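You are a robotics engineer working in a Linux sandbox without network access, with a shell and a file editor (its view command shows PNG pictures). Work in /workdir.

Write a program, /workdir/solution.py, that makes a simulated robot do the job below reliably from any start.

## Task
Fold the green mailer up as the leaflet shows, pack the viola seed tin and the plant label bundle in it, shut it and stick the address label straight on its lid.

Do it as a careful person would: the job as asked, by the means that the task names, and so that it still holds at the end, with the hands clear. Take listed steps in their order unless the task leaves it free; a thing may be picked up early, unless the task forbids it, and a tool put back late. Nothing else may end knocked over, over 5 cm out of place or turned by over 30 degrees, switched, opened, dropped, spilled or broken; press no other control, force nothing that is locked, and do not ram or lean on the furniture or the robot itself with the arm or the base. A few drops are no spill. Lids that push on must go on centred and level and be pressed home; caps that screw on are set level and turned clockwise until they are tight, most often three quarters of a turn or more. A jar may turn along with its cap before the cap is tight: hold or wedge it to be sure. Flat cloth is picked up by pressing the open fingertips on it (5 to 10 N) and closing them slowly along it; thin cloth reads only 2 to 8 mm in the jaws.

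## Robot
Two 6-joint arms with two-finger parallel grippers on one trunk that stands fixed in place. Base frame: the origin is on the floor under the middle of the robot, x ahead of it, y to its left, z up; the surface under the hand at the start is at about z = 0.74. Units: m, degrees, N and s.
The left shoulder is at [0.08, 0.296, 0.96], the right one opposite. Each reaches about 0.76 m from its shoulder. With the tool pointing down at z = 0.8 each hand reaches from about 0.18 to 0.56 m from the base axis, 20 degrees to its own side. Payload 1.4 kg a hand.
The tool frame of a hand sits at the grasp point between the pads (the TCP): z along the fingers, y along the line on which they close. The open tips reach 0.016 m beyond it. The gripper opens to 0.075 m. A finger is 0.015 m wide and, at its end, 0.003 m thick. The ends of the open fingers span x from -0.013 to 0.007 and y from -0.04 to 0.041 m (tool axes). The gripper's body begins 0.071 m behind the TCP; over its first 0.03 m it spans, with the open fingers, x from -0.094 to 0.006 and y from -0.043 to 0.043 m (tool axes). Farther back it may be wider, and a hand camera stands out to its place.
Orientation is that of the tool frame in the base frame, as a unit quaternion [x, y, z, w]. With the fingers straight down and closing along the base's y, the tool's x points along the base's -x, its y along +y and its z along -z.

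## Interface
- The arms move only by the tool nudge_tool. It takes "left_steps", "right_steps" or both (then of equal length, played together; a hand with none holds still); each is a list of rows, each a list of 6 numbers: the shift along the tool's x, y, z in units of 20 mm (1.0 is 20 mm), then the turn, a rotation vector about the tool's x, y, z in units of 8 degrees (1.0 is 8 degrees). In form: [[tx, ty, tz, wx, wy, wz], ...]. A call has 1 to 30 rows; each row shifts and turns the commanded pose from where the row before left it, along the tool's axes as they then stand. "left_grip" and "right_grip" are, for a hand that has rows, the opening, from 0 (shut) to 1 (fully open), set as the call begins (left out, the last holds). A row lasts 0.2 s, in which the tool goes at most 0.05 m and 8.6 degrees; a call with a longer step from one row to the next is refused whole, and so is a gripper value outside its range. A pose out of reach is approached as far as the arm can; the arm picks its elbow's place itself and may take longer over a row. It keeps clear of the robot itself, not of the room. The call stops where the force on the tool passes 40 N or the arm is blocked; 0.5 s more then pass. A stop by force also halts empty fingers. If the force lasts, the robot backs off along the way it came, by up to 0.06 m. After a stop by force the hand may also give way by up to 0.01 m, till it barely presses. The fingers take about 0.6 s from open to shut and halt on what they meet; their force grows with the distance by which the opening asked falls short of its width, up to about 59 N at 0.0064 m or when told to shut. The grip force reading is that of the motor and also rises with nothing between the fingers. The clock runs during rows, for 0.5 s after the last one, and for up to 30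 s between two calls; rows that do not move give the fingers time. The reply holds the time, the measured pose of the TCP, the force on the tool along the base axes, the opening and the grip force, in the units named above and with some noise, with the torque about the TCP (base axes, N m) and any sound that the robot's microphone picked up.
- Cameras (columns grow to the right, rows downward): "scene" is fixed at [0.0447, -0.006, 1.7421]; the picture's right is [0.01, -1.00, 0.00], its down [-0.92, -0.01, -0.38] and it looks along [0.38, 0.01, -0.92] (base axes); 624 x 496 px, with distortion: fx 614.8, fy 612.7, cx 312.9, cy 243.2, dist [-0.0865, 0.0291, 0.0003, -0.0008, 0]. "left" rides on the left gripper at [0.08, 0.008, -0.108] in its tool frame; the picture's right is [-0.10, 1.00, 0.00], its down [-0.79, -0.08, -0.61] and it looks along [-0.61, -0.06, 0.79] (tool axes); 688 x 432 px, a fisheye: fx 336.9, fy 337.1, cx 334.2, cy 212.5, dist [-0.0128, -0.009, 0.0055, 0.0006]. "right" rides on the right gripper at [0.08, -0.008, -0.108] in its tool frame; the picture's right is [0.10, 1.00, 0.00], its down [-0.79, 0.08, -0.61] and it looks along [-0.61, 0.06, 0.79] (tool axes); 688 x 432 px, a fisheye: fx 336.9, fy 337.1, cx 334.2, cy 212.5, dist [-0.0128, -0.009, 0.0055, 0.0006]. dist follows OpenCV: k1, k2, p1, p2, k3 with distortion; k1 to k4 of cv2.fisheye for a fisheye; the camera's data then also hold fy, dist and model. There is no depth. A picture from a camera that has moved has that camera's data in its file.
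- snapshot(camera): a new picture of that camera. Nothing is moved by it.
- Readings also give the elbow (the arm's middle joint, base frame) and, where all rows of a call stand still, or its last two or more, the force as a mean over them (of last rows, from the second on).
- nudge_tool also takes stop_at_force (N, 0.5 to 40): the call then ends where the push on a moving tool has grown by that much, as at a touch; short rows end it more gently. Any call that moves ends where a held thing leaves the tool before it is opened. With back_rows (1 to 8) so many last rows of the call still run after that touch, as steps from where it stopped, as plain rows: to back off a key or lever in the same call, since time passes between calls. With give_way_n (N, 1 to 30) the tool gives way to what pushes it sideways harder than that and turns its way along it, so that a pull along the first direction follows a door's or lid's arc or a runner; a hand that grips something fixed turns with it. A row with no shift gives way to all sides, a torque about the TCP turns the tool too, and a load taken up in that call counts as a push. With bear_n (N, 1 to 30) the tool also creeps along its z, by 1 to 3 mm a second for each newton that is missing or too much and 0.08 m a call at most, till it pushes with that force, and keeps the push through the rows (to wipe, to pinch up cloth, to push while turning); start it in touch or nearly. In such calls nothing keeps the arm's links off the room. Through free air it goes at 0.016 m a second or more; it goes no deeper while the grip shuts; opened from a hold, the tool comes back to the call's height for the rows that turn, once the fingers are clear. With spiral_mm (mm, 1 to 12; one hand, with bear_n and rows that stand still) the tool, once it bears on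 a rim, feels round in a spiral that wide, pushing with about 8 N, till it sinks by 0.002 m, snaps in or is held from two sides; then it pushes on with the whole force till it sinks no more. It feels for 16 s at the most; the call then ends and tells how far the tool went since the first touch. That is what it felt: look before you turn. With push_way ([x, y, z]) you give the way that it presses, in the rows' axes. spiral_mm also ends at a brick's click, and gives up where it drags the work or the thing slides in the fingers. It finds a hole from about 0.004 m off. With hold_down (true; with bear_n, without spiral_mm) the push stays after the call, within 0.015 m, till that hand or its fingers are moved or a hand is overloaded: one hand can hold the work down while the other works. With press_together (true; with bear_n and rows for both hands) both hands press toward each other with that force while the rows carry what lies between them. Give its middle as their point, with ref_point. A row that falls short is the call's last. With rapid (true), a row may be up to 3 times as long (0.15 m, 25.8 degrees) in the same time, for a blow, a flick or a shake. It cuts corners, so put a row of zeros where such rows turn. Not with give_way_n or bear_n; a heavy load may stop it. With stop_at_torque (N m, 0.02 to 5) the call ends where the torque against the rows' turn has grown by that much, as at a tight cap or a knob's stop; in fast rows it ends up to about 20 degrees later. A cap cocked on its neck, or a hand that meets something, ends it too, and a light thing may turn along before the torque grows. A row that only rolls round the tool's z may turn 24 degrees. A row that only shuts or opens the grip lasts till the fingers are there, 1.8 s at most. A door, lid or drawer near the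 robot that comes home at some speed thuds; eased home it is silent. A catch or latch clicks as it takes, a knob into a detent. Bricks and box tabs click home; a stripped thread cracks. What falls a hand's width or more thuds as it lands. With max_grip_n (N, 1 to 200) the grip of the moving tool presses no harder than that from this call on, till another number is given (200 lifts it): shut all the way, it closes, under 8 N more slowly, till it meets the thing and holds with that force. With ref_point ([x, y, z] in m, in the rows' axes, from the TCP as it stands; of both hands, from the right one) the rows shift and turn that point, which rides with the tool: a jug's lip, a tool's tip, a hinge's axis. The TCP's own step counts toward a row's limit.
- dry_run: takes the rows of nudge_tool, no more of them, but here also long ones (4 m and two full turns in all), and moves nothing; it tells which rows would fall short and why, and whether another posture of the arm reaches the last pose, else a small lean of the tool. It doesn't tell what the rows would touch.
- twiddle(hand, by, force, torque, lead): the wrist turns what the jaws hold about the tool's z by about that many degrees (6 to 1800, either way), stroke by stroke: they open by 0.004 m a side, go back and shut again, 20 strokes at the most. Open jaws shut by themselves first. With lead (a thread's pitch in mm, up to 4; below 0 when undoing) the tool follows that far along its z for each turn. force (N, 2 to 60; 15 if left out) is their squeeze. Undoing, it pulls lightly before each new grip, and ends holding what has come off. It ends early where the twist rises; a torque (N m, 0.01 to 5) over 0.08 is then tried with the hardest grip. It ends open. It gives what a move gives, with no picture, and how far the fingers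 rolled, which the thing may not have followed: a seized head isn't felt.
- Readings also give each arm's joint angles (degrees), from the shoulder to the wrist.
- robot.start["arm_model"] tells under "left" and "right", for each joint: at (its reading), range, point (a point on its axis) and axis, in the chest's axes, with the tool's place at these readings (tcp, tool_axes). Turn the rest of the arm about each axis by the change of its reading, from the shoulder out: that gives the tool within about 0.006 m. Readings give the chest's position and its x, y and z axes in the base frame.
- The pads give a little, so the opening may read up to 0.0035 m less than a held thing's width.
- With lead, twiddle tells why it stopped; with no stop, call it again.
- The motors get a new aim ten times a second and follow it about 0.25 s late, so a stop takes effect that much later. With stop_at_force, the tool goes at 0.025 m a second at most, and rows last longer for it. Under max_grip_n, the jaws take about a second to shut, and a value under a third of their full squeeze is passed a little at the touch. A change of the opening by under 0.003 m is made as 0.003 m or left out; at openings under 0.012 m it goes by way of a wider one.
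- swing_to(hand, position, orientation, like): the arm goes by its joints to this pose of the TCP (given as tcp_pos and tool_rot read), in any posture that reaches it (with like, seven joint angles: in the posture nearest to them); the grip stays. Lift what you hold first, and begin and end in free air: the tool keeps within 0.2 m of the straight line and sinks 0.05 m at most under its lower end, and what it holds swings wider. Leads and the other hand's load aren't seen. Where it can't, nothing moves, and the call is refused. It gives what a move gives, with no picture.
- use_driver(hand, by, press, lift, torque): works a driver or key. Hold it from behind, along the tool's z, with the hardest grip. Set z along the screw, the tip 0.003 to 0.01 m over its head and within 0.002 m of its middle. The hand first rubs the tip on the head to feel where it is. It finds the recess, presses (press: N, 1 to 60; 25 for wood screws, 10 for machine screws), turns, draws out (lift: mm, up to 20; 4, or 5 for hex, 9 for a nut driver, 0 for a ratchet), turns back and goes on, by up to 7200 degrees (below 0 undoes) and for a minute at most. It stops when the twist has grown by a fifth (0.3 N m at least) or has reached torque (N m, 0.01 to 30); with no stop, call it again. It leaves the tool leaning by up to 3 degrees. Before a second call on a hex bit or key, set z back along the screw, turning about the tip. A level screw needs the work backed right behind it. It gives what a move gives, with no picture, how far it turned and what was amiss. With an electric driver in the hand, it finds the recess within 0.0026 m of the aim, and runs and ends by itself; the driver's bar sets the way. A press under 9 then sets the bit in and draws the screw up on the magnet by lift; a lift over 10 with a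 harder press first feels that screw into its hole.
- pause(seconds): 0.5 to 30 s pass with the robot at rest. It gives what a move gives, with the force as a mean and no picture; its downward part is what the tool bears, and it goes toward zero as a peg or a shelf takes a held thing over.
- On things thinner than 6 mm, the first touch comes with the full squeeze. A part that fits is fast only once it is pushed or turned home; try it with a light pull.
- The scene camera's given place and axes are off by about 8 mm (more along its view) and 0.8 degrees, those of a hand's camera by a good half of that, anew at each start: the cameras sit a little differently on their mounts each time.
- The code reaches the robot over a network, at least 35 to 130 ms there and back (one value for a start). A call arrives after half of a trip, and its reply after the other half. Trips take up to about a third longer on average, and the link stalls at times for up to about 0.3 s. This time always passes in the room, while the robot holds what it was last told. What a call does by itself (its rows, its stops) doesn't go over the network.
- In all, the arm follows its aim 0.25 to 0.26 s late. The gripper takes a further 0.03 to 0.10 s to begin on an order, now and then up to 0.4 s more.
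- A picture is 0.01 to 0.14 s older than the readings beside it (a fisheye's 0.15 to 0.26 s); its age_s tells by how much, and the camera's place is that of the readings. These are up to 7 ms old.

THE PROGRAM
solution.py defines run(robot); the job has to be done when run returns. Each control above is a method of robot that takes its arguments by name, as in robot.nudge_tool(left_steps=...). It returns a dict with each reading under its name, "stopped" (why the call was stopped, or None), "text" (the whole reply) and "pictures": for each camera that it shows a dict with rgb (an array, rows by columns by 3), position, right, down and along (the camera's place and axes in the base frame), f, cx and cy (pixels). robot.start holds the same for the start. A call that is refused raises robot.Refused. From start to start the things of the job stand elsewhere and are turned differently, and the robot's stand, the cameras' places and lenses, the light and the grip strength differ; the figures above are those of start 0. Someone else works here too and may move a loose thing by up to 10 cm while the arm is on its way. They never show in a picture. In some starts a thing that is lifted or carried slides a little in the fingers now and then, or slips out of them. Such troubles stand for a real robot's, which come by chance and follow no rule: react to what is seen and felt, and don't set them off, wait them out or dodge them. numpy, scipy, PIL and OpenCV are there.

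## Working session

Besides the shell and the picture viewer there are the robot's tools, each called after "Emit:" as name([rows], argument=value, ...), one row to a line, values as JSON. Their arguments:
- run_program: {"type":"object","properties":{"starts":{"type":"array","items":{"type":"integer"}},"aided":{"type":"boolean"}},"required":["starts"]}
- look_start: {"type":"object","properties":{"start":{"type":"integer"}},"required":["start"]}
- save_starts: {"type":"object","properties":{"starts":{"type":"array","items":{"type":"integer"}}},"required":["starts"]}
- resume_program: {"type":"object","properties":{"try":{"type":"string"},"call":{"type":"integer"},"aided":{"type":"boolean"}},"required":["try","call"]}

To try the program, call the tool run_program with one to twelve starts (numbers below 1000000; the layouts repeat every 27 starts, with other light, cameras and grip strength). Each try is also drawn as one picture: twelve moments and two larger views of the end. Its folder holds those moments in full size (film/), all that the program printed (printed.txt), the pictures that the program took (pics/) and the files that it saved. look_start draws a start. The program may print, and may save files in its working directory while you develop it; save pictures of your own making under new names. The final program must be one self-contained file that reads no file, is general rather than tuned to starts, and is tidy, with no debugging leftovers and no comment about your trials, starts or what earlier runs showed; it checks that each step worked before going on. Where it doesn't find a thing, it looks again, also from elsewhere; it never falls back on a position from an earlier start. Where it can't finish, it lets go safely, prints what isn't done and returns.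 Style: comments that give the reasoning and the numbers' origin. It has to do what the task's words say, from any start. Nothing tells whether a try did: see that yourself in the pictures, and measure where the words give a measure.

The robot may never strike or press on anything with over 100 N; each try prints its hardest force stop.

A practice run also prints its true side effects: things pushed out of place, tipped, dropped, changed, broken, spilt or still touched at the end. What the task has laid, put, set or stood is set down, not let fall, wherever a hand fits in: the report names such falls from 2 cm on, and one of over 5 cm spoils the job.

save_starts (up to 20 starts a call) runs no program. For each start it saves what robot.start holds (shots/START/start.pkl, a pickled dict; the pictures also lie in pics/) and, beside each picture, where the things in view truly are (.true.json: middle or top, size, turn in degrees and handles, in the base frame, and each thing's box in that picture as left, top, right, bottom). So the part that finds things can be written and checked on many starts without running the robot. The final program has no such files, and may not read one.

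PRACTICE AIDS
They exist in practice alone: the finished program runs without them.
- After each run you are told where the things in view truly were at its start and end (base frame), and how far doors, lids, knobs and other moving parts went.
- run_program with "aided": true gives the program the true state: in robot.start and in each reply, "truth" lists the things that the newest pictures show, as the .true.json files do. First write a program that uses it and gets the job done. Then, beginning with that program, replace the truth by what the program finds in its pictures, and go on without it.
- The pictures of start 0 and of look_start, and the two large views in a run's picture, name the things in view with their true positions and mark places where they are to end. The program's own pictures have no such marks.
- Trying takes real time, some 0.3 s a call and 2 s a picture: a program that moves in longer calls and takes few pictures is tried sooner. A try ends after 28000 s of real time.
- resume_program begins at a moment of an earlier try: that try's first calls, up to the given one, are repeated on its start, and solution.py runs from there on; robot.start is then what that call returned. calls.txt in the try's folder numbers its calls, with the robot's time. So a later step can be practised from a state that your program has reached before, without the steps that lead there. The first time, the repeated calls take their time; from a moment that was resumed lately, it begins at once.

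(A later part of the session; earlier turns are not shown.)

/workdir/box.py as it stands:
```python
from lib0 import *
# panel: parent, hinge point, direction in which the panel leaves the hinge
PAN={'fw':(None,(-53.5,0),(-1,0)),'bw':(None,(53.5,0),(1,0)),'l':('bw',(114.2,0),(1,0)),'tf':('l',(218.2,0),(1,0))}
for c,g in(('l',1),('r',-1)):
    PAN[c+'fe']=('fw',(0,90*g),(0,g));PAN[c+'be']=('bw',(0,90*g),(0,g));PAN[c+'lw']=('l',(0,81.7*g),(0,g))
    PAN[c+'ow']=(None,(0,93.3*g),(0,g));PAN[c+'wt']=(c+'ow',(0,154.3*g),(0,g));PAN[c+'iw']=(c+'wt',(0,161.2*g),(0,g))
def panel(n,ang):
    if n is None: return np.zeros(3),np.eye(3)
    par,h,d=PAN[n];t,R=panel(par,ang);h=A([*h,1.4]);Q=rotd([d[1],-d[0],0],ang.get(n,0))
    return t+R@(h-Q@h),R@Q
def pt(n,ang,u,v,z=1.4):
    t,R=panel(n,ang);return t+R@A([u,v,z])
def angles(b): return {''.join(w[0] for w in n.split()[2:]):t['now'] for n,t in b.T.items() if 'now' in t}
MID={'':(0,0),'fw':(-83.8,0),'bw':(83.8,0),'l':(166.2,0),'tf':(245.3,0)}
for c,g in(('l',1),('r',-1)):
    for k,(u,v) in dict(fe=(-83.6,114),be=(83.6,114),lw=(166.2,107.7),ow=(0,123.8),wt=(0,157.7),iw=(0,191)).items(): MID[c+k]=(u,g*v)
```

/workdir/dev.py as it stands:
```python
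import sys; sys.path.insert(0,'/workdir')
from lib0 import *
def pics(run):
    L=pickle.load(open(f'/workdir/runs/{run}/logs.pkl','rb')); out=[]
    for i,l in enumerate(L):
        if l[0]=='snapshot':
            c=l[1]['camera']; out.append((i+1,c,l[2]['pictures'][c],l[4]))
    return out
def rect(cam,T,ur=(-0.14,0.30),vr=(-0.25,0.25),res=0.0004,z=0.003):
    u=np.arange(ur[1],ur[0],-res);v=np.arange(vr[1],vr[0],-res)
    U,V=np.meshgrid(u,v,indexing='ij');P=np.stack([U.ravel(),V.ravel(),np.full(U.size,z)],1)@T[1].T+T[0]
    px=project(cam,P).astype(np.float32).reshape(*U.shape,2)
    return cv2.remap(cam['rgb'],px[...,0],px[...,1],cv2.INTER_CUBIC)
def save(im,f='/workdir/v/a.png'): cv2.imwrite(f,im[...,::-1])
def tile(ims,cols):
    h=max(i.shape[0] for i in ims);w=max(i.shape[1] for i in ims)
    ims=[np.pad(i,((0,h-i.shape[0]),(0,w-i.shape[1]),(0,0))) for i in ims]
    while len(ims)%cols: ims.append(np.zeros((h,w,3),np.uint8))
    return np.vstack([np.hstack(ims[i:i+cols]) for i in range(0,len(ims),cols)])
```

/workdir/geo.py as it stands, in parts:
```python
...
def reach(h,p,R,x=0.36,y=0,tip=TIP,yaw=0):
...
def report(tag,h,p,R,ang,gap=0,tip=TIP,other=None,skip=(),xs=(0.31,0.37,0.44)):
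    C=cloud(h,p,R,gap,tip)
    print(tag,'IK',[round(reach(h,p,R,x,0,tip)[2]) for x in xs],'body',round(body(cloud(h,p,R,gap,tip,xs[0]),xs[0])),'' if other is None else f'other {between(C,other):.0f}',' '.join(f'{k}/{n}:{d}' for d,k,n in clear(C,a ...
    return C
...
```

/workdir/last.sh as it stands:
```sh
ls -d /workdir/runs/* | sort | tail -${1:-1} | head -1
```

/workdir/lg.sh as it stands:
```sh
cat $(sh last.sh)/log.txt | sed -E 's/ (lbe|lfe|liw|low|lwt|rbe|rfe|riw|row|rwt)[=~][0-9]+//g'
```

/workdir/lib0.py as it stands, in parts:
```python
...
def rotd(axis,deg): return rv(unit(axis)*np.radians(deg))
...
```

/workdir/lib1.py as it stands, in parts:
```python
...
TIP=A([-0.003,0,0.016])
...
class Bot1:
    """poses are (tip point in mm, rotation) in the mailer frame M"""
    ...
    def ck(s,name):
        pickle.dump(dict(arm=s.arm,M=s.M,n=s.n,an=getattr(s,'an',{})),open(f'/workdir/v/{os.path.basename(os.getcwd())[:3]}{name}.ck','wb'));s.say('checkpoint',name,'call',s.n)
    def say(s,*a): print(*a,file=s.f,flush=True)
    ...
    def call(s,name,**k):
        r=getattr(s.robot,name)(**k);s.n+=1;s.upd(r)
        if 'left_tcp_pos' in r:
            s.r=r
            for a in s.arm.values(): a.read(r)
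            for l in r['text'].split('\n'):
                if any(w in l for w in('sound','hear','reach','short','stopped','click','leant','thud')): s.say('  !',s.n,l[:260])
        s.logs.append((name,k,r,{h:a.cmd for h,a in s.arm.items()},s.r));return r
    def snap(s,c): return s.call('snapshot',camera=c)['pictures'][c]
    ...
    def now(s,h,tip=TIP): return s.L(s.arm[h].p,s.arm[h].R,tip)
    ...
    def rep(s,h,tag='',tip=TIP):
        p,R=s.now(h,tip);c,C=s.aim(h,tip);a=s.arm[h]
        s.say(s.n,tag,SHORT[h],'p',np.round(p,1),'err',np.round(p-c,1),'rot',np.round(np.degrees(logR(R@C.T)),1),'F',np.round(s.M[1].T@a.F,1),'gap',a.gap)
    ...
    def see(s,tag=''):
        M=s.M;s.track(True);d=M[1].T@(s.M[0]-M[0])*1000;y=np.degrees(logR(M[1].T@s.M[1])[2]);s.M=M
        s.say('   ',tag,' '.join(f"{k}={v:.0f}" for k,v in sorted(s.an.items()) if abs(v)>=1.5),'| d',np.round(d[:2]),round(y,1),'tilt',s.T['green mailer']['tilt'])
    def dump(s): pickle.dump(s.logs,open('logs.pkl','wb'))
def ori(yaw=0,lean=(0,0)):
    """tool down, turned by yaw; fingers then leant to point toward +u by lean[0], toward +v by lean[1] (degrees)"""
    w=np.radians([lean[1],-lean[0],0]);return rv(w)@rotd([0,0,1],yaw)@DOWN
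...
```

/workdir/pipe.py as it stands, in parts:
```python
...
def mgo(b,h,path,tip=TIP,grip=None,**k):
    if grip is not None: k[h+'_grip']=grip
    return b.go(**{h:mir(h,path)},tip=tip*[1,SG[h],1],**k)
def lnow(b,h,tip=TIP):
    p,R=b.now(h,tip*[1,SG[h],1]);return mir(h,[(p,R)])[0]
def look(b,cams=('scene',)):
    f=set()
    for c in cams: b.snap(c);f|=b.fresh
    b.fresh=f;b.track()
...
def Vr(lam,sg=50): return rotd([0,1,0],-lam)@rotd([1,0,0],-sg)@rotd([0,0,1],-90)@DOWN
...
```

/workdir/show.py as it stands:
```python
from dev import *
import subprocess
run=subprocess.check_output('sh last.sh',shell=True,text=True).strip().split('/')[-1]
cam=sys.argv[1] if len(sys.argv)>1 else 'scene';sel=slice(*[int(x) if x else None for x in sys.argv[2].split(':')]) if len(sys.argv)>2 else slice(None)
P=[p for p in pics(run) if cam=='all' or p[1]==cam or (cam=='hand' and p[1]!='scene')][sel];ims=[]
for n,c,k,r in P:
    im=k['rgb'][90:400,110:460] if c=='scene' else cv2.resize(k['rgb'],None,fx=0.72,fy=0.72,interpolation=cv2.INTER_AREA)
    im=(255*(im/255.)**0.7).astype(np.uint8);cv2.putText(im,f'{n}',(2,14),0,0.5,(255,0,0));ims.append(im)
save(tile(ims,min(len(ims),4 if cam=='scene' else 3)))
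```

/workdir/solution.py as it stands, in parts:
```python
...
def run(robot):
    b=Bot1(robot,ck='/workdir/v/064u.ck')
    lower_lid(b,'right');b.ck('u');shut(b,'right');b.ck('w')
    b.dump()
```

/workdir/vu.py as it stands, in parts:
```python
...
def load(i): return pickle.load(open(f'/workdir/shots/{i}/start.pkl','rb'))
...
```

```bash
cd /workdir; sh lg.sh
```

```text
     bw=91 fw=90 l=7 llw=95 rlw=97 tf=70 | d [-17.  -2.] -1.4 tilt 0
[11.2 -8.8 16. ] [ 0.5 -0.5  0.7]
     bw=91 fw=90 l=6 llw=95 rlw=97 tf=69 | d [-35.  -3.] -4.8 tilt 0
[ 18.8 -18.7  48.1] [1.1 0.  0.5]
     bw=91 fw=90 l=6 llw=95 rlw=97 tf=69 | d [-53.  -2.] -8.0 tilt 0
[ 35.5 -17.5  56.9] [ 2.2 -0.1  0.4]
     bw=91 fw=90 l=6 llw=95 rlw=97 tf=69 | d [-64.   0.] -11.0 tilt 0
[ 47.1 -13.1  56.1] [2.5 0.2 0.1]
     bw=91 fw=90 l=6 llw=95 rlw=97 tf=69 | d [-84.   5.] -16.0 tilt 0
[62.7 -8.7 69. ] [ 1.3  0.7 -0.2]
     bw=91 fw=90 l=13 llw=95 rlw=97 tf=69 | d [-85.   5.] -15.8 tilt 0
[66.2 -2.3 57.2] [ 0.4 -2.3  9.5]
   track [295.9   8.1 -14.2] res 2.0 bw~91 fw=90 l=5 llw=95 rlw=97 tf=69
checkpoint u call 244
  unreachable left [ 60. 200. 150.] 0.0127 [   4.   36.   83.   87.   48. -117.]
```

```bash
cd /workdir; python - <<'E'
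import pickle,numpy as np
np.set_printoptions(suppress=True,precision=4)
for run in('066_start18','064_start18'):
  L=pickle.load(open(f'/workdir/runs/{run}/logs.pkl','rb'))
  for n,k,r,c,_ in L[:7]:
    if n!='snapshot': print(n,len(k.get('right_steps',[])),r['right_tcp_pos'],c['right'][0],r['right_force'],r['right_joint angles'],list(r['pictures']))
E
python show.py scene 0:4
```

```text
nudge_tool 24 [0.4199, -0.0048, 0.938] [ 0.4013 -0.1868  0.9081] [3.3, 1.3, 1.1] [26.4, 32.8, 0.0, 79.6, 48.7, 40.4, -51.3] []
nudge_tool 5 [0.4137, -0.0124, 0.9119] [ 0.4185 -0.0033  0.9434] [0.5, -0.5, 0.7] [26.5, 32.6, 0.0, 84.9, 44.8, 42.6, -50.8] []
nudge_tool 3 [0.3995, -0.0218, 0.8827] [ 0.4104 -0.0134  0.9046] [1.1, 0.0, 0.5] [27.3, 32.7, 0.0, 90.3, 42.2, 45.7, -50.8] []
nudge_tool 3 [0.3814, -0.0217, 0.8788] [ 0.3943 -0.0228  0.8776] [2.2, -0.1, 0.4] [28.3, 28.6, 0.0, 98.0, 36.2, 45.7, -49.1] []
nudge_tool 0 [0.4008, -0.1861, 0.9056] [ 0.4013 -0.1868  0.9081] [1.0, -0.5, 0.1] [-3.6, 16.9, 0.0, 118.5, 23.3, 37.1, 5.5] []
nudge_tool 0 [0.4009, -0.1861, 0.9057] [ 0.4013 -0.1868  0.9081] [-0.2, 0.1, 0.0] [-3.6, 16.8, 0.0, 118.5, 23.3, 37.1, 5.5] []
nudge_tool 25 [0.444, -0.0026, 0.9276] [ 0.4013 -0.1868  0.9081] [3.0, 1.3, 0.4] [23.9, 51.5, 0.0, 51.6, 71.5, 34.7, -53.6] []
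nudge_tool 13 [0.3733, -0.0076, 0.8732] [0.4425 0.0004 0.9361] [1.2, 0.7, 3.5] [29.7, 26.2, 0.0, 105.5, 24.7, 43.1, -48.1] []
```

View /workdir/v/a.png

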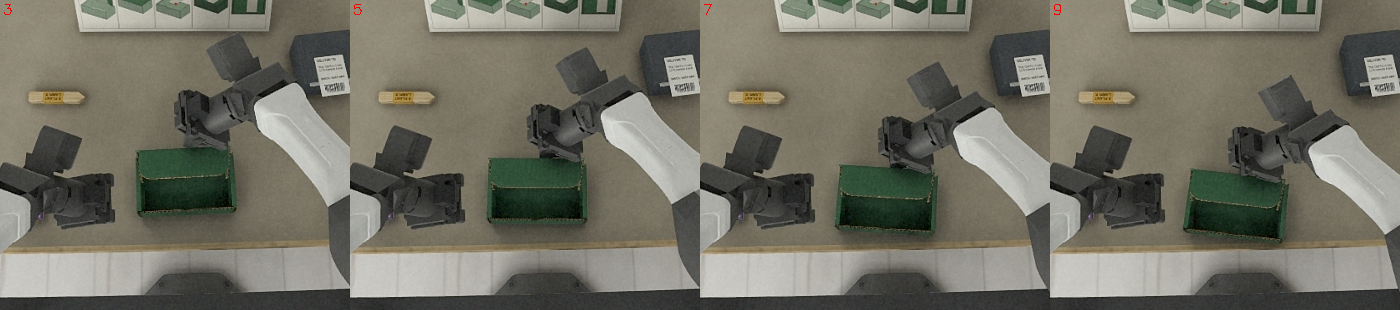

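```bash
cd /workdir; cat > exp/e52.py <<'E'
import sys; sys.path.insert(0,'/workdir')
from pipe import *
def run(robot):
    b=Bot1(robot,ck='/workdir/v/064u.ck');h='right'
    mgo(b,'left',[([20,130,170],Vr(5,52))],grip=1)
    T=A([0.004,0,0.015]);l0,t0=b.an['l'],b.an['tf']
    def P(l,t,F=0,up=1,Fu=0): return pt('tf',dict(bw=90,l=l,tf=t),218.2+22,0,-up),Vr(-10+l/4),A([Fu,0,-F])
    mgo(b,h,[([0,170,220],Vr(-10)),P(l0,t0,0,35),P(l0,t0,0,6)],T,grip=0,max_grip_n=200)
    for w in (P(l0,t0,0,6)+(1,),P(l0,t0,0,0)+(1,),P(l0,80,1)+(1,),P(l0,85,2.5)+(1,),P(l0,90,4)+(1,),P(l0,95,6)+(1,)):
        mgo(b,h,[w],T,still=2);b.snap('left');b.see();b.rep(h,'',T)
    b.dump()
E
cp exp/e52.py solution.py
```

```text
(no output)
```

Emit:
resume_program(try="064_start18", call=229, aided=true)

```text
start 18: the program ran to its end; ended at 606 s after 14 calls; force stops 0; side effects: none; picture: runs/067_start18/film.png
truly, at the start (base frame, m): green mailer middle [0.361, 0.026, 0.741], turned -80.0 degrees; viola seed tin middle [0.336, 0.333, 0.748], turned -84.0 degrees; green mailer inside top [0.365, 0.027, 0.743], turned -80.0 degrees; plant label bundle middle [0.573, 0.271, 0.748], turned 88.0 degrees; address label middle [0.583, -0.3, 0.815], turned -84.0 degrees; green mailer left inner wall middle [0.327, 0.214, 0.741], turned to 0.0 degrees (shut 90.0, open 0.0); green mailer left wall top middle [0.333, 0.182, 0.741], turned to 0.0 degrees (shut 90.0, open 0.0); green mailer left outer wall middle [0.339, 0.148, 0.741], turned to -0.0 degrees (shut 90.0, open 0.0); green mailer left front ear middle [0.259, 0.123, 0.741], turned to -0.0 degrees (shut 90.0, open 0.0); green mailer left back ear middle [0.422, 0.152, 0.741], turned to 0.0 degrees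 (shut 90.0, open 0.0); green mailer right front ear middle [0.3, -0.1, 0.741], turned to -0.0 degrees (shut 90.0, open 0.0); green mailer front wall middle [0.278, 0.011, 0.741], turned to 0.0 degrees (shut 90.0, open 0.0); green mailer right outer wall middle [0.383, -0.096, 0.741], turned to -0.0 degrees (shut 90.0, open 0.0); green mailer right wall top middle [0.389, -0.129, 0.741], turned to 0.0 degrees (shut 90.0, open 0.0); green mailer right inner wall middle [0.395, -0.162, 0.741], turned to 0.0 degrees (shut 90.0, open 0.0); green mailer left lid wing middle [0.506, 0.158, 0.741], turned to 0.0 degrees (shut 90.0, open 0.0)
truly, at the end (base frame, m): green mailer middle [0.36, -0.001, 0.741], turned -90.0 degrees; viola seed tin middle [0.336, 0.333, 0.748], turned -84.0 degrees; green mailer inside top [0.364, -0.001, 0.743], turned -90.0 degrees; plant label bundle middle [0.573, 0.271, 0.748], turned 88.0 degrees; address label middle [0.583, -0.3, 0.815], turned -84.0 degrees; green mailer lid middle [0.407, -0.001, 0.854], turned to 4.8 degrees (shut 90.0, open 0.0); green mailer tuck flap middle [0.375, -0.001, 0.912], turned to 69.8 degrees (shut 90.0, open 0.0); green mailer right lid wing middle [0.384, -0.08, 0.852], turned to 97.0 degrees (shut 90.0, open 0.0); green mailer left lid wing middle [0.385, 0.079, 0.852], turned to 94.9 degrees (shut 90.0, open 0.0); green mailer back wall middle [0.413, -0.001, 0.772], turned to 91.2 degrees (shut 90.0, open 0.0); green mailer right wall top middle [0.359, -0.091, 0.803], turned to 83.5 degrees (shut 90.0, open 0.0); green mailer left wall top middle [0.36, 0.089, 0.803], turned to 84.5 degrees (shut 90.0, open 0.0); green mailer right back ear middle [0.389, -0.091, 0.77], turned to 89.5 degrees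 (shut 90.0, open 0.0); green mailer right inner wall middle [0.359, -0.087, 0.773], turned to 95.7 degrees (shut 90.0, open 0.0); green mailer right outer wall middle [0.359, -0.094, 0.772], turned to 89.6 degrees (shut 90.0, open 0.0); green mailer left outer wall middle [0.36, 0.093, 0.772], turned to 89.6 degrees (shut 90.0, open 0.0)
truly, parts that move: green mailer left inner wall turns from 90 (shut) to 0 (open) degrees: 0 at the start, 0 to 94.8 on the way, 94.8 at the end; green mailer left wall top turns from 90 (shut) to 0 (open) degrees: 0 at the start, 0 to 84.5 on the way, 84.5 at the end; green mailer left outer wall turns from 90 (shut) to 0 (open) degrees: -0 at the start, -0 to 89.6 on the way, 89.6 at the end; green mailer left front ear turns from 90 (shut) to 0 (open) degrees: -0 at the start, -0 to -0 on the way, -0 at the end; green mailer left back ear turns from 90 (shut) to 0 (open) degrees: 0 at the start, 0 to 89.5 on the way, 89.5 at the end; green mailer right front ear turns from 90 (shut) to 0 (open) degrees: -0 at the start, -0 to -0 on the way, -0 at the end; green mailer front wall turns from 90 (shut) to 0 (open) degrees: 0 at the start, 0 to 89.8 on the way, 89.8 at the end; green mailer right outer wall turns from 90 (shut) to 0 (open) degrees: -0 at the start, -0 to 89.6 on the way, 89.6 at the end
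```

```bash
cd /workdir; sh lg.sh; python - <<'E'
from dev import *
import subprocess
run=subprocess.check_output('sh last.sh',shell=True,text=True).strip().split('/')[-1]
ims=[cv2.resize((255*(k['rgb'][110:320,220:450]/255.)**0.6).astype(np.uint8),None,fx=2,fy=2,interpolation=cv2.INTER_CUBIC) for n,c,k,r in pics(run) if c=='left']
save(tile(ims[-6:],3))
E
```

```text
     bw=89 fw=90 l=3 llw=95 rlw=97 tf=70 | d [0. 0.] 0.1 tilt 0
233  R p [ 29.5  -1.2 178.7] err [-0.6 -1.2 -1. ] rot [ 0.   0.1 -0.3] F [2.6 0.5 0. ] gap 0.0
     bw=89 fw=90 l=4 llw=95 rlw=97 tf=70 | d [0. 0.] 0.1 tilt 0
235  R p [ 28.8  -0.5 174.6] err [ 0.5 -0.5  0.6] rot [ 0.1 -0.1 -0.2] F [ 1.3  0.1 -0.1] gap 0.0
     bw=90 fw=90 l=6 llw=95 rlw=97 tf=70 | d [ 1. -0.] 0.1 tilt 0
237  R p [ 28.7  -0.7 171.8] err [ 1.5 -0.7  0.6] rot [ 0.1 -0.2 -0.2] F [ 4.5 -0.2  1.7] gap 0.0
     bw=91 fw=90 l=10 llw=95 rlw=97 tf=70 | d [1. 0.] 0.2 tilt 0
239  R p [ 30.1  -1.9 167.6] err [ 3.2 -1.9 -1.8] rot [-0.4 -0.8 -0.6] F [1.3 0.4 2.9] gap 0.0
     bw=91 fw=90 l=10 llw=95 rlw=97 tf=70 | d [0. 0.] 0.1 tilt 0
241  R p [ 30.1  -2.2 166.6] err [ 3.4 -2.2 -0.8] rot [-0.6 -0.7 -0.8] F [ 1.5 -0.2  2.6] gap 0.0
     bw=91 fw=90 l=5 llw=95 rlw=97 tf=70 | d [-29.  -3.] -3.6 tilt 0
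243  R p [ 23.  -11.4 140.1] err [ -3.7 -11.4 -25.4] rot [-4.2  1.6 -1.1] F [-0.1  0.5 -0.3] gap 0.0
```

View /workdir/v/a.png

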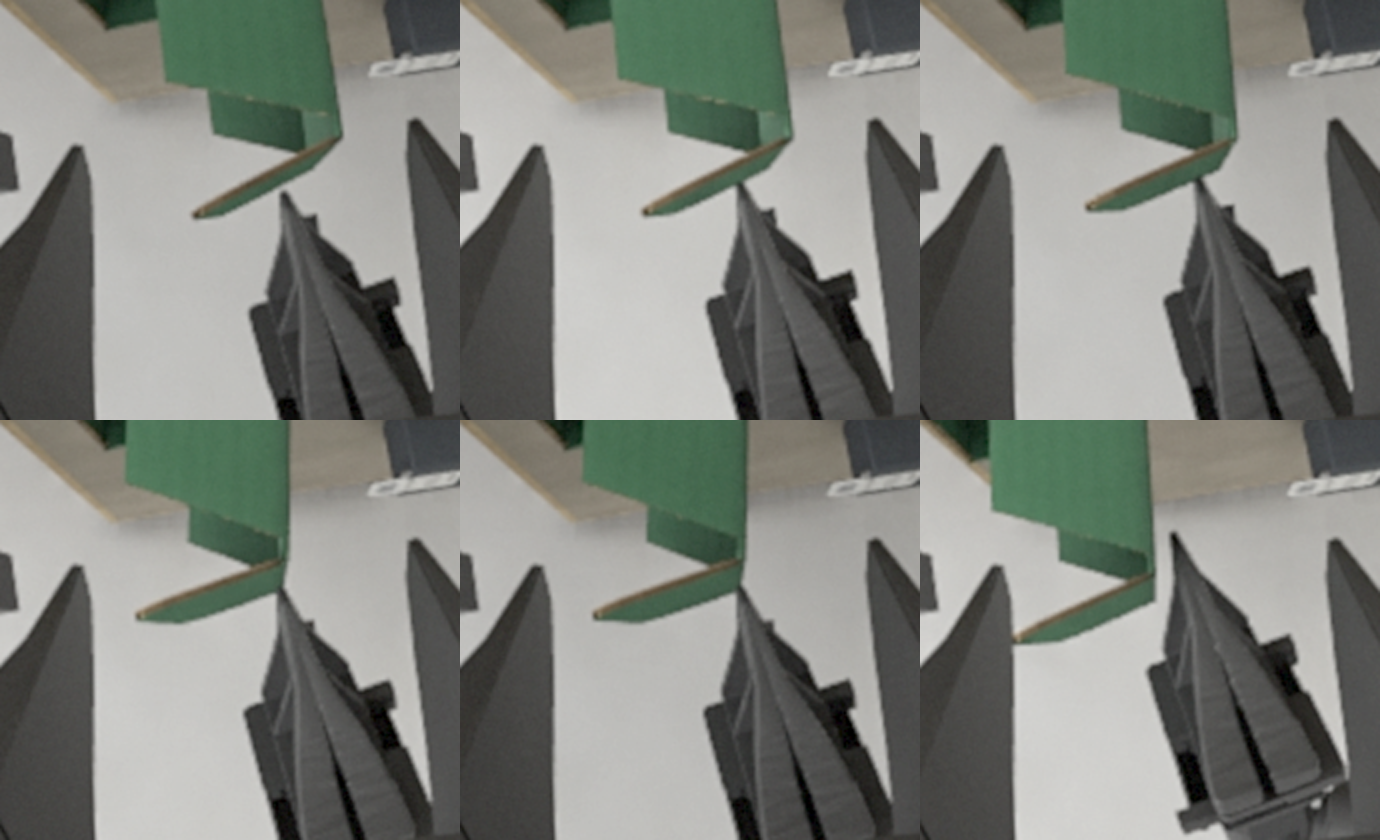

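```bash
cd /workdir
cat > exp/e53.py <<'E'
import sys; sys.path.insert(0,'/workdir')
from pipe import *
def run(robot):
    b=Bot1(robot,ck='/workdir/v/064u.ck');h='right'
    mgo(b,'left',[([20,150,170],Vr(5,52))],grip=1)
    T=A([0.005,0,0.016]);l0,t0=b.an['l'],b.an['tf'];R=ori(0,(10,-8))
    def P(l,t,F=0,up=1,Fu=0): return pt('tf',dict(bw=90,l=l,tf=t),218.2+22,25,-up),R,A([Fu,0,-F])
    mgo(b,h,[([0,170,220],R),P(l0,t0,0,35),P(l0,t0,0,6)],T,grip=0,max_grip_n=200)
    for w in (P(l0,t0,0,0)+(2,),P(l0,85,2.5)+(2,),P(l0,90,6)+(2,),P(l0+4,95,9)+(2,),P(15,95,7,Fu=-.5)+(2,),P(30,90,5)+(2,),P(50,85,3)+(3,)):
        mgo(b,h,[w],T,still=2);b.snap('left');b.see();t,Q=panel('tf',b.an);b.say(np.round(Q.T@(b.now(h,T)[0]-t)-[218.2,0,0],1),b.arm[h].F)
    b.dump()
E
cp exp/e53.py solution.py
```

```text
(no output)
```

Emit:
resume_program(try="064_start18", call=229, aided=true)

```text
start 18: the program ran to its end; ended at 608 s after 16 calls; force stops 0; side effects: sp box flap is still touched; picture: runs/068_start18/film.png
truly, at the start (base frame, m): green mailer middle [0.361, 0.026, 0.741], turned -80.0 degrees; viola seed tin middle [0.336, 0.333, 0.748], turned -84.0 degrees; green mailer inside top [0.365, 0.027, 0.743], turned -80.0 degrees; plant label bundle middle [0.573, 0.271, 0.748], turned 88.0 degrees; address label middle [0.583, -0.3, 0.815], turned -84.0 degrees; green mailer left inner wall middle [0.327, 0.214, 0.741], turned to 0.0 degrees (shut 90.0, open 0.0); green mailer left wall top middle [0.333, 0.182, 0.741], turned to 0.0 degrees (shut 90.0, open 0.0); green mailer left outer wall middle [0.339, 0.148, 0.741], turned to -0.0 degrees (shut 90.0, open 0.0); green mailer left front ear middle [0.259, 0.123, 0.741], turned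 to -0.0 degrees (shut 90.0, open 0.0); green mailer left back ear middle [0.422, 0.152, 0.741], turned to 0.0 degrees (shut 90.0, open 0.0); green mailer right front ear middle [0.3, -0.1, 0.741], turned to -0.0 degrees (shut 90.0, open 0.0); green mailer front wall middle [0.278, 0.011, 0.741], turned to 0.0 degrees (shut 90.0, open 0.0); green mailer right outer wall middle [0.383, -0.096, 0.741], turned to -0.0 degrees (shut 90.0, open 0.0); green mailer right wall top middle [0.389, -0.129, 0.741], turned to 0.0 degrees (shut 90.0, open 0.0); green mailer right inner wall middle [0.395, -0.162, 0.741], turned to 0.0 degrees (shut 90.0, open 0.0); green mailer left lid wing middle [0.506, 0.158, 0.741], turned to 0.0 degrees (shut 90.0, open 0.0)
truly, at the end (base frame, m): green mailer middle [0.391, 0.003, 0.741], turned -86.0 degrees; viola seed tin middle [0.336, 0.333, 0.748], turned -84.0 degrees; plant label bundle middle [0.573, 0.271, 0.748], turned 88.0 degrees; address label middle [0.583, -0.3, 0.815], turned -84.0 degrees; green mailer tuck flap middle [0.343, 0.0, 0.845], turned to 85.1 degrees (shut 90.0, open 0.0); green mailer lid middle [0.402, 0.003, 0.834], turned to 51.4 degrees (shut 90.0, open 0.0); green mailer right lid wing middle [0.393, -0.077, 0.817], turned to 97.0 degrees (shut 90.0, open 0.0); green mailer front wall middle [0.338, -0.001, 0.772], turned to 89.8 degrees (shut 90.0, open 0.0); green mailer right wall top middle [0.397, -0.087, 0.803], turned to 83.5 degrees (shut 90.0, open 0.0); green mailer right inner wall middle [0.396, -0.084, 0.773], turned to 95.7 degrees (shut 90.0, open 0.0); green mailer right outer wall middle [0.397, -0.091, 0.772], turned to 89.6 degrees (shut 90.0, open 0.0); green mailer left lid wing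 middle [0.383, 0.082, 0.816], turned to 94.9 degrees (shut 90.0, open 0.0); green mailer left wall top middle [0.385, 0.093, 0.803], turned to 84.5 degrees (shut 90.0, open 0.0); green mailer left inner wall middle [0.386, 0.089, 0.773], turned to 94.8 degrees (shut 90.0, open 0.0); green mailer left outer wall middle [0.385, 0.096, 0.772], turned to 89.6 degrees (shut 90.0, open 0.0); label feeder middle [0.623, -0.296, 0.777], turned -84.0 degrees
truly, parts that move: green mailer left inner wall turns from 90 (shut) to 0 (open) degrees: 0 at the start, 0 to 94.8 on the way, 94.8 at the end; green mailer left wall top turns from 90 (shut) to 0 (open) degrees: 0 at the start, 0 to 84.5 on the way, 84.5 at the end; green mailer left outer wall turns from 90 (shut) to 0 (open) degrees: -0 at the start, -0 to 89.6 on the way, 89.6 at the end; green mailer left front ear turns from 90 (shut) to 0 (open) degrees: -0 at the start, -0 to -0 on the way, -0 at the end; green mailer left back ear turns from 90 (shut) to 0 (open) degrees: 0 at the start, 0 to 89.5 on the way, 89.5 at the end; green mailer right front ear turns from 90 (shut) to 0 (open) degrees: -0 at the start, -0 to 89.5 on the way, 89.5 at the end; green mailer front wall turns from 90 (shut) to 0 (open) degrees: 0 at the start, 0 to 89.8 on the way, 89.8 at the end; green mailer right outer wall turns from 90 (shut) to 0 (open) degrees: -0 at the start, -0 to 89.6 on the way, 89.6 at the end
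```

```bash
cd /workdir; sh lg.sh
```

```text
     bw=89 fw=90 l=3 llw=95 rlw=97 tf=70 | d [0. 0.] 0.1 tilt 0
[ 24.5 -25.1   0.1] [2.7 1.4 0.4]
     bw=89 fw=90 l=4 llw=95 rlw=97 tf=80 | d [1. 0.] 0.1 tilt 0
[ 24.  -25.2   0.8] [1.  0.2 2.7]
     bw=89 fw=90 l=6 llw=95 rlw=97 tf=93 | d [ 1. -1.] 0.1 tilt 0
[ 23.9 -26.6   1.9] [0.1 0.  3.1]
     bw=90 fw=90 l=11 llw=95 rlw=97 tf=104 | d [ 1. -1.] 0.1 tilt 0
[ 23.5 -27.5  -0.8] [0.  0.3 8.2]
     bw=91 fw=90 l=18 llw=95 rlw=97 tf=104 | d [ 1. -1.] -0.0 tilt 0
[ 23.2 -26.7  -3.3] [0.1 0.6 7.3]
     bw=91 fw=90 l=33 llw=95 rlw=97 tf=97 | d [ 1. -1.] 0.2 tilt 0
[ 22.  -27.1  -4.4] [0.4 0.1 4.7]
     bw=91 fw=90 l=51 llw=95 rlw=97 tf=85 | d [ 2. -1.] 0.4 tilt 0
[ 23.4 -26.9  -4.5] [0.9 0.9 3.4]
```

```bash
cd /workdir
cat > g16.py <<'E'
from geo import *
T=dict(fw=89,bw=89,lfe=90,rfe=90,lbe=90,rbe=90,low=90,row=90,lwt=90,rwt=90,liw=90,riw=90,l=4,llw=95,rlw=95)
xs=(0.36,0.39,0.42)
def V(lam,sg,flip,yaw=0): return rotd([0,1,0],-lam)@rotd([1,0,0],-sg)@rotd([0,0,1],-90*flip+yaw)@DOWN
for sg,lam in((10,10),(15,5),(20,10),(15,15),(25,0)):
 for flip in(1,-1):
    an=dict(T,l=3,tf=70);R=V(lam,sg,flip);tip=TIP+[0,0.02*np.sign(-R[0,1]),0]
    p=pt('tf',an,248,20,-12);report(f'{sg} {lam} {flip} {np.round(np.degrees(reach("left",p,R,0.39,0,tip)[0]))} cam{np.round(R[:,0],1)}','left',p,R,an,40,tip,skip=['tf','l'],xs=xs)
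E
python g16.py
```

```text
10 10 1 [ 40.  37.  63.  66.  89. -51.] cam[ 0.   1.  -0.2] IK [26, 22, 17] body 243  
10 10 -1 [ 31.  26.  83.  57.  87. 118.] cam[-0.  -1.   0.2] IK [-17, -9, -2] body 252  
15 5 1 [ 37.  38.  61.  68.  81. -53.] cam[ 0.   1.  -0.3] IK [25, 20, 14] body 243  
15 5 -1 [ 28.  28.  81.  59.  79. 118.] cam[-0.  -1.   0.3] IK [-9, -2, 1] body 257  
20 10 1 [ 37.  30.  75.  55.  80. -53.] cam[ 0.1  0.9 -0.3] IK [36, 33, 29] body 254  
20 10 -1 [ 27.  23.  92.  47.  77. 118.] cam[-0.1 -0.9  0.3] IK [-6, 0, 2] body 250  
15 15 1 [ 40.  29.  77.  53.  88. -52.] cam[ 0.1  1.  -0.2] IK [37, 35, 31] body 247  
15 15 -1 [ 30.  20.  94.  45.  84. 118.] cam[-0.1 -1.   0.2] IK [-12, -4, 1] body 246  
25 0 1 [ 33.  36.  65.  64.  69. -55.] cam[-0.   0.9 -0.4] IK [28, 24, 17] body 248  
25 0 -1 [ 24.  29.  84.  56.  67. 116.] cam[-0.  -0.9  0.4] IK [0, 2, 4] body 257  
```

```bash
cd /workdir; cat >> pipe.py <<'E'
def shut(b,h,v=15):
    sy=np.sign(-Vr(0)[0,1]);Fr=lambda g:A([0.003,sy*(g/2000+0.001),0.016]);Re=lambda g:A([0.003,-sy*g/2000,0.016])
    def P(l,t,lam,F=0,up=1,r=28,Fu=0):
        return pt('tf',dict(bw=90,l=l,tf=t),218.2+r,v,-up),Vr(lam,10),A([Fu,0,-F])
    l0,t0=b.an['l'],b.an['tf'];g=40
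    def st(tag,T):
        b.snap('scene');b.see(tag);t,Q=panel('tf',b.an);t2,Q2=panel('l',b.an)
        b.say('F',np.round(Q.T@(lnow(b,h,Fr(g))[0]*[1,SG[h],1]-t)-[218.2,0,0],1),'R',np.round(Q2.T@(lnow(b,h,Re(g))[0]*[1,SG[h],1]-t2)-[218.2,0,0],1),b.arm[h].F,b.arm[h].gap)
    mgo(b,h,[([0,170,220],Vr(8,10)),P(l0,t0,6,0,35),P(l0,t0,6,0,6)],Fr(g),grip=g/75,max_grip_n=200)
    mgo(b,h,[P(l0,t0,6,0,0)+(2,),P(l0,88,6,3)+(2,),P(l0+2,100,6,6)+(2,),P(l0+7,108,6,8.5)+(2,)],Fr(g),still=1);st('press',Fr(g))
    mgo(b,h,[P(20,108,6,7)+(2,),P(32,103,6,5)+(2,),P(43,100,8,4)+(2,)],Fr(g),still=1);st('43',Fr(g))
    g=28
    mgo(b,h,[P(48,120,17,3.5)+(3,)],Fr(g),grip=g/75,still=2);st('fork',Fr(g))
    mgo(b,h,[P(60,120,26,3)+(3,),P(73,118,34,3)+(3,)],Fr(g),still=1);st('in',Fr(g));b.ck('v')
    g=50;Q=lambda l,F,up=1:(pt('l',dict(bw=90,l=l),218.2-26,v,-up),Vr(14,10),A([0,0,-F]))
    mgo(b,h,[Q(73,3)+(3,)],Re(g),grip=g/75,still=1);st('open',Re(g))
    for F in (5,9,14):
        mgo(b,h,[Q(90,F)+(4,)],Re(g),still=1);st(F,Re(g))
    b.call('pause',seconds=10)
    mgo(b,h,[Q(90,0),Q(90,0,60),([-30,200,150],)],Re(g));look(b);b.call('pause',seconds=10);look(b)
E
cat > exp/e54.py <<'E'
import sys; sys.path.insert(0,'/workdir')
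from pipe import *
def run(robot):
    b=Bot1(robot,ck='/workdir/v/064u.ck')
    shut(b,'right');b.ck('w')
    b.dump()
E
cp exp/e54.py solution.py
```

```text
(no output)
```

Emit:
resume_program(try="064_start18", call=229, aided=true)

```text
start 18: the program ran to its end; ended at 639 s after 23 calls; force stops 0; side effects: none; picture: runs/069_start18/film.png
truly, at the start (base frame, m): green mailer middle [0.361, 0.026, 0.741], turned -80.0 degrees; viola seed tin middle [0.336, 0.333, 0.748], turned -84.0 degrees; green mailer inside top [0.365, 0.027, 0.743], turned -80.0 degrees; plant label bundle middle [0.573, 0.271, 0.748], turned 88.0 degrees; address label middle [0.583, -0.3, 0.815], turned -84.0 degrees; green mailer left inner wall middle [0.327, 0.214, 0.741], turned to 0.0 degrees (shut 90.0, open 0.0); green mailer left wall top middle [0.333, 0.182, 0.741], turned to 0.0 degrees (shut 90.0, open 0.0); green mailer left outer wall middle [0.339, 0.148, 0.741], turned to -0.0 degrees (shut 90.0, open 0.0); green mailer left front ear middle [0.259, 0.123, 0.741], turned to -0.0 degrees (shut 90.0, open 0.0); green mailer left back ear middle [0.422, 0.152, 0.741], turned to 0.0 degrees (shut 90.0, open 0.0); green mailer right front ear middle [0.3, -0.1, 0.741], turned to -0.0 degrees (shut 90.0, open 0.0); green mailer front wall middle [0.278, 0.011, 0.741], turned to 0.0 degrees (shut 90.0, open 0.0); green mailer right outer wall middle [0.383, -0.096, 0.741], turned to -0.0 degrees (shut 90.0, open 0.0); green mailer right wall top middle [0.389, -0.129, 0.741], turned to 0.0 degrees (shut 90.0, open 0.0); green mailer right inner wall middle [0.395, -0.162, 0.741], turned to 0.0 degrees (shut 90.0, open 0.0); green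 mailer left lid wing middle [0.506, 0.158, 0.741], turned to 0.0 degrees (shut 90.0, open 0.0)
truly, at the end (base frame, m): green mailer middle [0.372, 0.006, 0.741], turned -86.0 degrees; viola seed tin middle [0.336, 0.333, 0.748], turned -84.0 degrees; plant label bundle middle [0.573, 0.271, 0.748], turned 88.0 degrees; address label middle [0.583, -0.3, 0.815], turned -84.0 degrees; green mailer left wall top middle [0.366, 0.096, 0.803], turned to 84.5 degrees (shut 90.0, open 0.0); green mailer left lid wing middle [0.363, 0.085, 0.79], turned to 94.9 degrees (shut 90.0, open 0.0); green mailer left outer wall middle [0.366, 0.099, 0.772], turned to 89.6 degrees (shut 90.0, open 0.0); green mailer left inner wall middle [0.366, 0.092, 0.773], turned to 94.8 degrees (shut 90.0, open 0.0); green mailer right wall top middle [0.378, -0.084, 0.803], turned to 83.6 degrees (shut 90.0, open 0.0); green mailer right lid wing middle [0.374, -0.074, 0.79], turned to 96.0 degrees (shut 90.0, open 0.0); green mailer right outer wall middle [0.378, -0.088, 0.772], turned to 89.6 degrees (shut 90.0, open 0.0); green mailer right inner wall middle [0.377, -0.081, 0.773], turned to 95.7 degrees (shut 90.0, open 0.0); green mailer right back ear middle [0.407, -0.082, 0.77], turned to 89.5 degrees (shut 90.0, open 0.0); green mailer tuck flap middle [0.322, 0.002, 0.794], turned to 99.4 degrees (shut 90.0, open 0.0); green mailer lid middle [0.373, 0.006, 0.812], turned to 78.5 degrees (shut 90.0, open 0.0); green mailer front wall middle [0.318, 0.002, 0.772], turned to 89.8 degrees (shut 90.0, open 0.0)
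truly, parts that move: green mailer left inner wall turns from 90 (shut) to 0 (open) degrees: 0 at the start, 0 to 94.8 on the way, 94.8 at the end; green mailer left wall top turns from 90 (shut) to 0 (open) degrees: 0 at the start, 0 to 84.5 on the way, 84.5 at the end; green mailer left outer wall turns from 90 (shut) to 0 (open) degrees: -0 at the start, -0 to 89.6 on the way, 89.6 at the end; green mailer left front ear turns from 90 (shut) to 0 (open) degrees: -0 at the start, -0 to -0 on the way, -0 at the end; green mailer left back ear turns from 90 (shut) to 0 (open) degrees: 0 at the start, 0 to 89.5 on the way, 89.5 at the end; green mailer right front ear turns from 90 (shut) to 0 (open) degrees: -0 at the start, -0 to -0 on the way, -0 at the end; green mailer front wall turns from 90 (shut) to 0 (open) degrees: 0 at the start, 0 to 89.8 on the way, 89.8 at the end; green mailer right outer wall turns from 90 (shut) to 0 (open) degrees: -0 at the start, -0 to 89.6 on the way, 89.6 at the end
```

```bash
cd /workdir; sh lg.sh
```

```text
    press bw=91 fw=90 l=13 llw=95 rlw=96 tf=119 | d [1. 0.] 0.1 tilt 0
F [ 38.  -18.5   0. ] R [-25.2 -18.4  -5.1] [1.  1.1 3.8] 0.0401
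    43 bw=91 fw=90 l=26 llw=95 rlw=96 tf=118 | d [-5.  1.] -0.1 tilt 0
F [ 47.9 -16.7  -5.8] R [-28.4 -17.    8. ] [2.  0.8 3.9] 0.0405
  ! 235 stopped in row 4 (right hand): the held thing left the tool; the commanded pose is now the measured one
    fork bw=91 fw=90 l=35 llw=95 rlw=96 tf=135 | d [-9.  1.] -0.3 tilt 0
F [ 38.2 -15.9 -11.4] R [-26.5 -16.2   9.8] [1.1 0.2 4.1] 0.0265
    in bw=91 fw=90 l=77 llw=95 rlw=96 tf=129 | d [-5.  2.] 0.6 tilt 0
F [ 22.9 -16.1  -7.3] R [-28.1 -16.2   4.1] [-0.8  0.1  4.8] 0.0269
checkpoint v call 239
    open bw=91 fw=89 l=71 llw=95 rlw=96 tf=103 | d [-17.   3.] 0.6 tilt 0
F [ 28.2 -15.9 -20.7] R [-28.5 -15.7   7.7] [-1.4 -1.1 -0.2] 0.05
    5 bw=91 fw=90 l=79 llw=95 rlw=96 tf=99 | d [-17.   3.] 0.7 tilt 0
F [ 22.4 -14.2 -23.1] R [-26.1 -14.1   7. ] [ 1.7  0.1 15.2] 0.0496
    9 bw=91 fw=90 l=79 llw=95 rlw=96 tf=99 | d [-17.   3.] 0.6 tilt 0
F [ 23.3 -14.3 -23.4] R [-25.8 -14.4   7.9] [ 0.2 -1.4 18.1] 0.0496
    14 bw=91 fw=90 l=79 llw=95 rlw=96 tf=99 | d [-17.   3.] 0.6 tilt 0
F [ 24.7 -15.2 -24.4] R [-25.2 -15.3   9.6] [-0.3 -0.9 24.9] 0.0496
   track [372.    5.6   3.8] res 2.6 bw~91 fw~90 l~77 llw=95 rlw=96 tf=99
   track [372.    5.6   3.8] res 2.6 bw~91 fw~90 l~77 llw=95 rlw=96 tf=99
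checkpoint w call 252
```

```bash
cd /workdir; cat >> pipe.py <<'E'
def press_lid(b,h,v=10):
    T=A([0.0,0,0.016]);l0=b.an['l']
    Q=lambda l,F,up=1:(pt('l',dict(bw=90,l=l),218.2-20,v,-up),ori(0,(8,-5)),A([0,0,-F]))
    mgo(b,h,[Q(l0,0,50),Q(l0,0,6)],T,grip=0,max_grip_n=200)
    for F in (3,6,10,16):
        mgo(b,h,[Q(90,F)+(4 if F==3 else 2,)],T,still=1);b.snap('scene');b.see(F);b.rep(h,'',T)
    b.call('pause',seconds=15)
    mgo(b,h,[Q(90,0),Q(90,0,60),([-30,200,150],)],T);look(b);b.call('pause',seconds=30);look(b)
E
cat > exp/e55.py <<'E'
import sys; sys.path.insert(0,'/workdir')
from pipe import *
def run(robot):
    b=Bot1(robot,ck='/workdir/v/069w.ck')
    press_lid(b,'right');b.ck('x')
    b.dump()
E
cp exp/e55.py solution.py
```

```text
(no output)
```

Emit:
resume_program(try="069_start18", call=252, aided=true)

```text
start 18: the program ran to its end; ended at 700 s after 14 calls; force stops 0; side effects: none; picture: runs/070_start18/film.png
truly, at the start (base frame, m): green mailer middle [0.361, 0.026, 0.741], turned -80.0 degrees; viola seed tin middle [0.336, 0.333, 0.748], turned -84.0 degrees; green mailer inside top [0.365, 0.027, 0.743], turned -80.0 degrees; plant label bundle middle [0.573, 0.271, 0.748], turned 88.0 degrees; address label middle [0.583, -0.3, 0.815], turned -84.0 degrees; green mailer left inner wall middle [0.327, 0.214, 0.741], turned to 0.0 degrees (shut 90.0, open 0.0); green mailer left wall top middle [0.333, 0.182, 0.741], turned to 0.0 degrees (shut 90.0, open 0.0); green mailer left outer wall middle [0.339, 0.148, 0.741], turned to -0.0 degrees (shut 90.0, open 0.0); green mailer left front ear middle [0.259, 0.123, 0.741], turned to -0.0 degrees (shut 90.0, open 0.0); green mailer left back ear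 middle [0.422, 0.152, 0.741], turned to 0.0 degrees (shut 90.0, open 0.0); green mailer right front ear middle [0.3, -0.1, 0.741], turned to -0.0 degrees (shut 90.0, open 0.0); green mailer front wall middle [0.278, 0.011, 0.741], turned to 0.0 degrees (shut 90.0, open 0.0); green mailer right outer wall middle [0.383, -0.096, 0.741], turned to -0.0 degrees (shut 90.0, open 0.0); green mailer right wall top middle [0.389, -0.129, 0.741], turned to 0.0 degrees (shut 90.0, open 0.0); green mailer right inner wall middle [0.395, -0.162, 0.741], turned to 0.0 degrees (shut 90.0, open 0.0); green mailer left lid wing middle [0.506, 0.158, 0.741], turned to 0.0 degrees (shut 90.0, open 0.0)
truly, at the end (base frame, m): green mailer middle [0.372, 0.006, 0.741], turned -86.0 degrees; viola seed tin middle [0.336, 0.333, 0.748], turned -84.0 degrees; plant label bundle middle [0.573, 0.271, 0.748], turned 88.0 degrees; address label middle [0.583, -0.3, 0.815], turned -84.0 degrees; green mailer left wall top middle [0.366, 0.096, 0.803], turned to 84.5 degrees (shut 90.0, open 0.0); green mailer left outer wall middle [0.366, 0.099, 0.772], turned to 89.6 degrees (shut 90.0, open 0.0); green mailer left inner wall middle [0.366, 0.092, 0.773], turned to 94.8 degrees (shut 90.0, open 0.0); green mailer left lid wing middle [0.367, 0.086, 0.778], turned to 94.9 degrees (shut 90.0, open 0.0); green mailer right wall top middle [0.377, -0.084, 0.803], turned to 83.6 degrees (shut 90.0, open 0.0); green mailer right outer wall middle [0.378, -0.088, 0.772], turned to 89.6 degrees (shut 90.0, open 0.0); green mailer right inner wall middle [0.377, -0.081, 0.773], turned to 95.7 degrees (shut 90.0, open 0.0); green mailer right lid wing middle [0.378, -0.074, 0.778], turned to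 96.0 degrees (shut 90.0, open 0.0); green mailer right back ear middle [0.407, -0.082, 0.77], turned to 89.5 degrees (shut 90.0, open 0.0); green mailer lid middle [0.372, 0.006, 0.8], turned to 91.3 degrees (shut 90.0, open 0.0); green mailer front wall middle [0.318, 0.002, 0.772], turned to 89.2 degrees (shut 90.0, open 0.0); green mailer tuck flap middle [0.321, 0.002, 0.771], turned to 88.3 degrees (shut 90.0, open 0.0)
truly, parts that move: green mailer left inner wall turns from 90 (shut) to 0 (open) degrees: 0 at the start, 0 to 94.8 on the way, 94.8 at the end; green mailer left wall top turns from 90 (shut) to 0 (open) degrees: 0 at the start, 0 to 84.5 on the way, 84.5 at the end; green mailer left outer wall turns from 90 (shut) to 0 (open) degrees: -0 at the start, -0 to 89.6 on the way, 89.6 at the end; green mailer left front ear turns from 90 (shut) to 0 (open) degrees: -0 at the start, -0 to -0 on the way, -0 at the end; green mailer left back ear turns from 90 (shut) to 0 (open) degrees: 0 at the start, 0 to 89.5 on the way, 89.5 at the end; green mailer right front ear turns from 90 (shut) to 0 (open) degrees: -0 at the start, -0 to -0 on the way, -0 at the end; green mailer front wall turns from 90 (shut) to 0 (open) degrees: 0 at the start, 0 to 89.8 on the way, 89.2 at the end; green mailer right outer wall turns from 90 (shut) to 0 (open) degrees: -0 at the start, -0 to 89.6 on the way, 89.6 at the end
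```

```bash
cd /workdir; sh lg.sh
```

```text
    3 bw=91 fw=89 l=91 llw=95 rlw=96 tf=88 | d [-0.  0.] -0.0 tilt 0
255  R p [-33.5 -12.8  57.4] err [-3.  -2.8 -7.1] rot [-0.8  1.  -0. ] F [ 0.5 -0.4  5.2] gap 0.0
    6 bw=91 fw=89 l=91 llw=95 rlw=96 tf=88 | d [-0.  0.] -0.0 tilt 0
257  R p [-33.6 -12.7  56.8] err [-3.1 -2.7 -7.7] rot [-0.7  0.9 -0. ] F [ 1.3 -0.5  8.9] gap 0.0
    10 bw=91 fw=89 l=91 llw=95 rlw=96 tf=88 | d [-0.  0.] -0.0 tilt 0
259  R p [-33.8 -13.4  55.8] err [-3.3 -3.4 -8.7] rot [-0.8  0.9 -0. ] F [-0.1 -0.7 14.4] gap 0.0
    16 bw=91 fw=89 l=91 llw=95 rlw=96 tf=88 | d [-0.  0.] -0.0 tilt 0
261  R p [-34.2 -13.9  54.7] err [-3.7 -3.9 -9.8] rot [-0.9  0.9  0.1] F [ 2.  -0.2 21. ] gap 0.0
   track [371.3   5.8   3.7] res 2.7 bw~90 fw~89 l=91 llw=95 rlw=96 tf~88
   track [371.3   5.8   3.7] res 2.7 bw~90 fw~89 l=91 llw=95 rlw=96 tf~88
checkpoint x call 266
```

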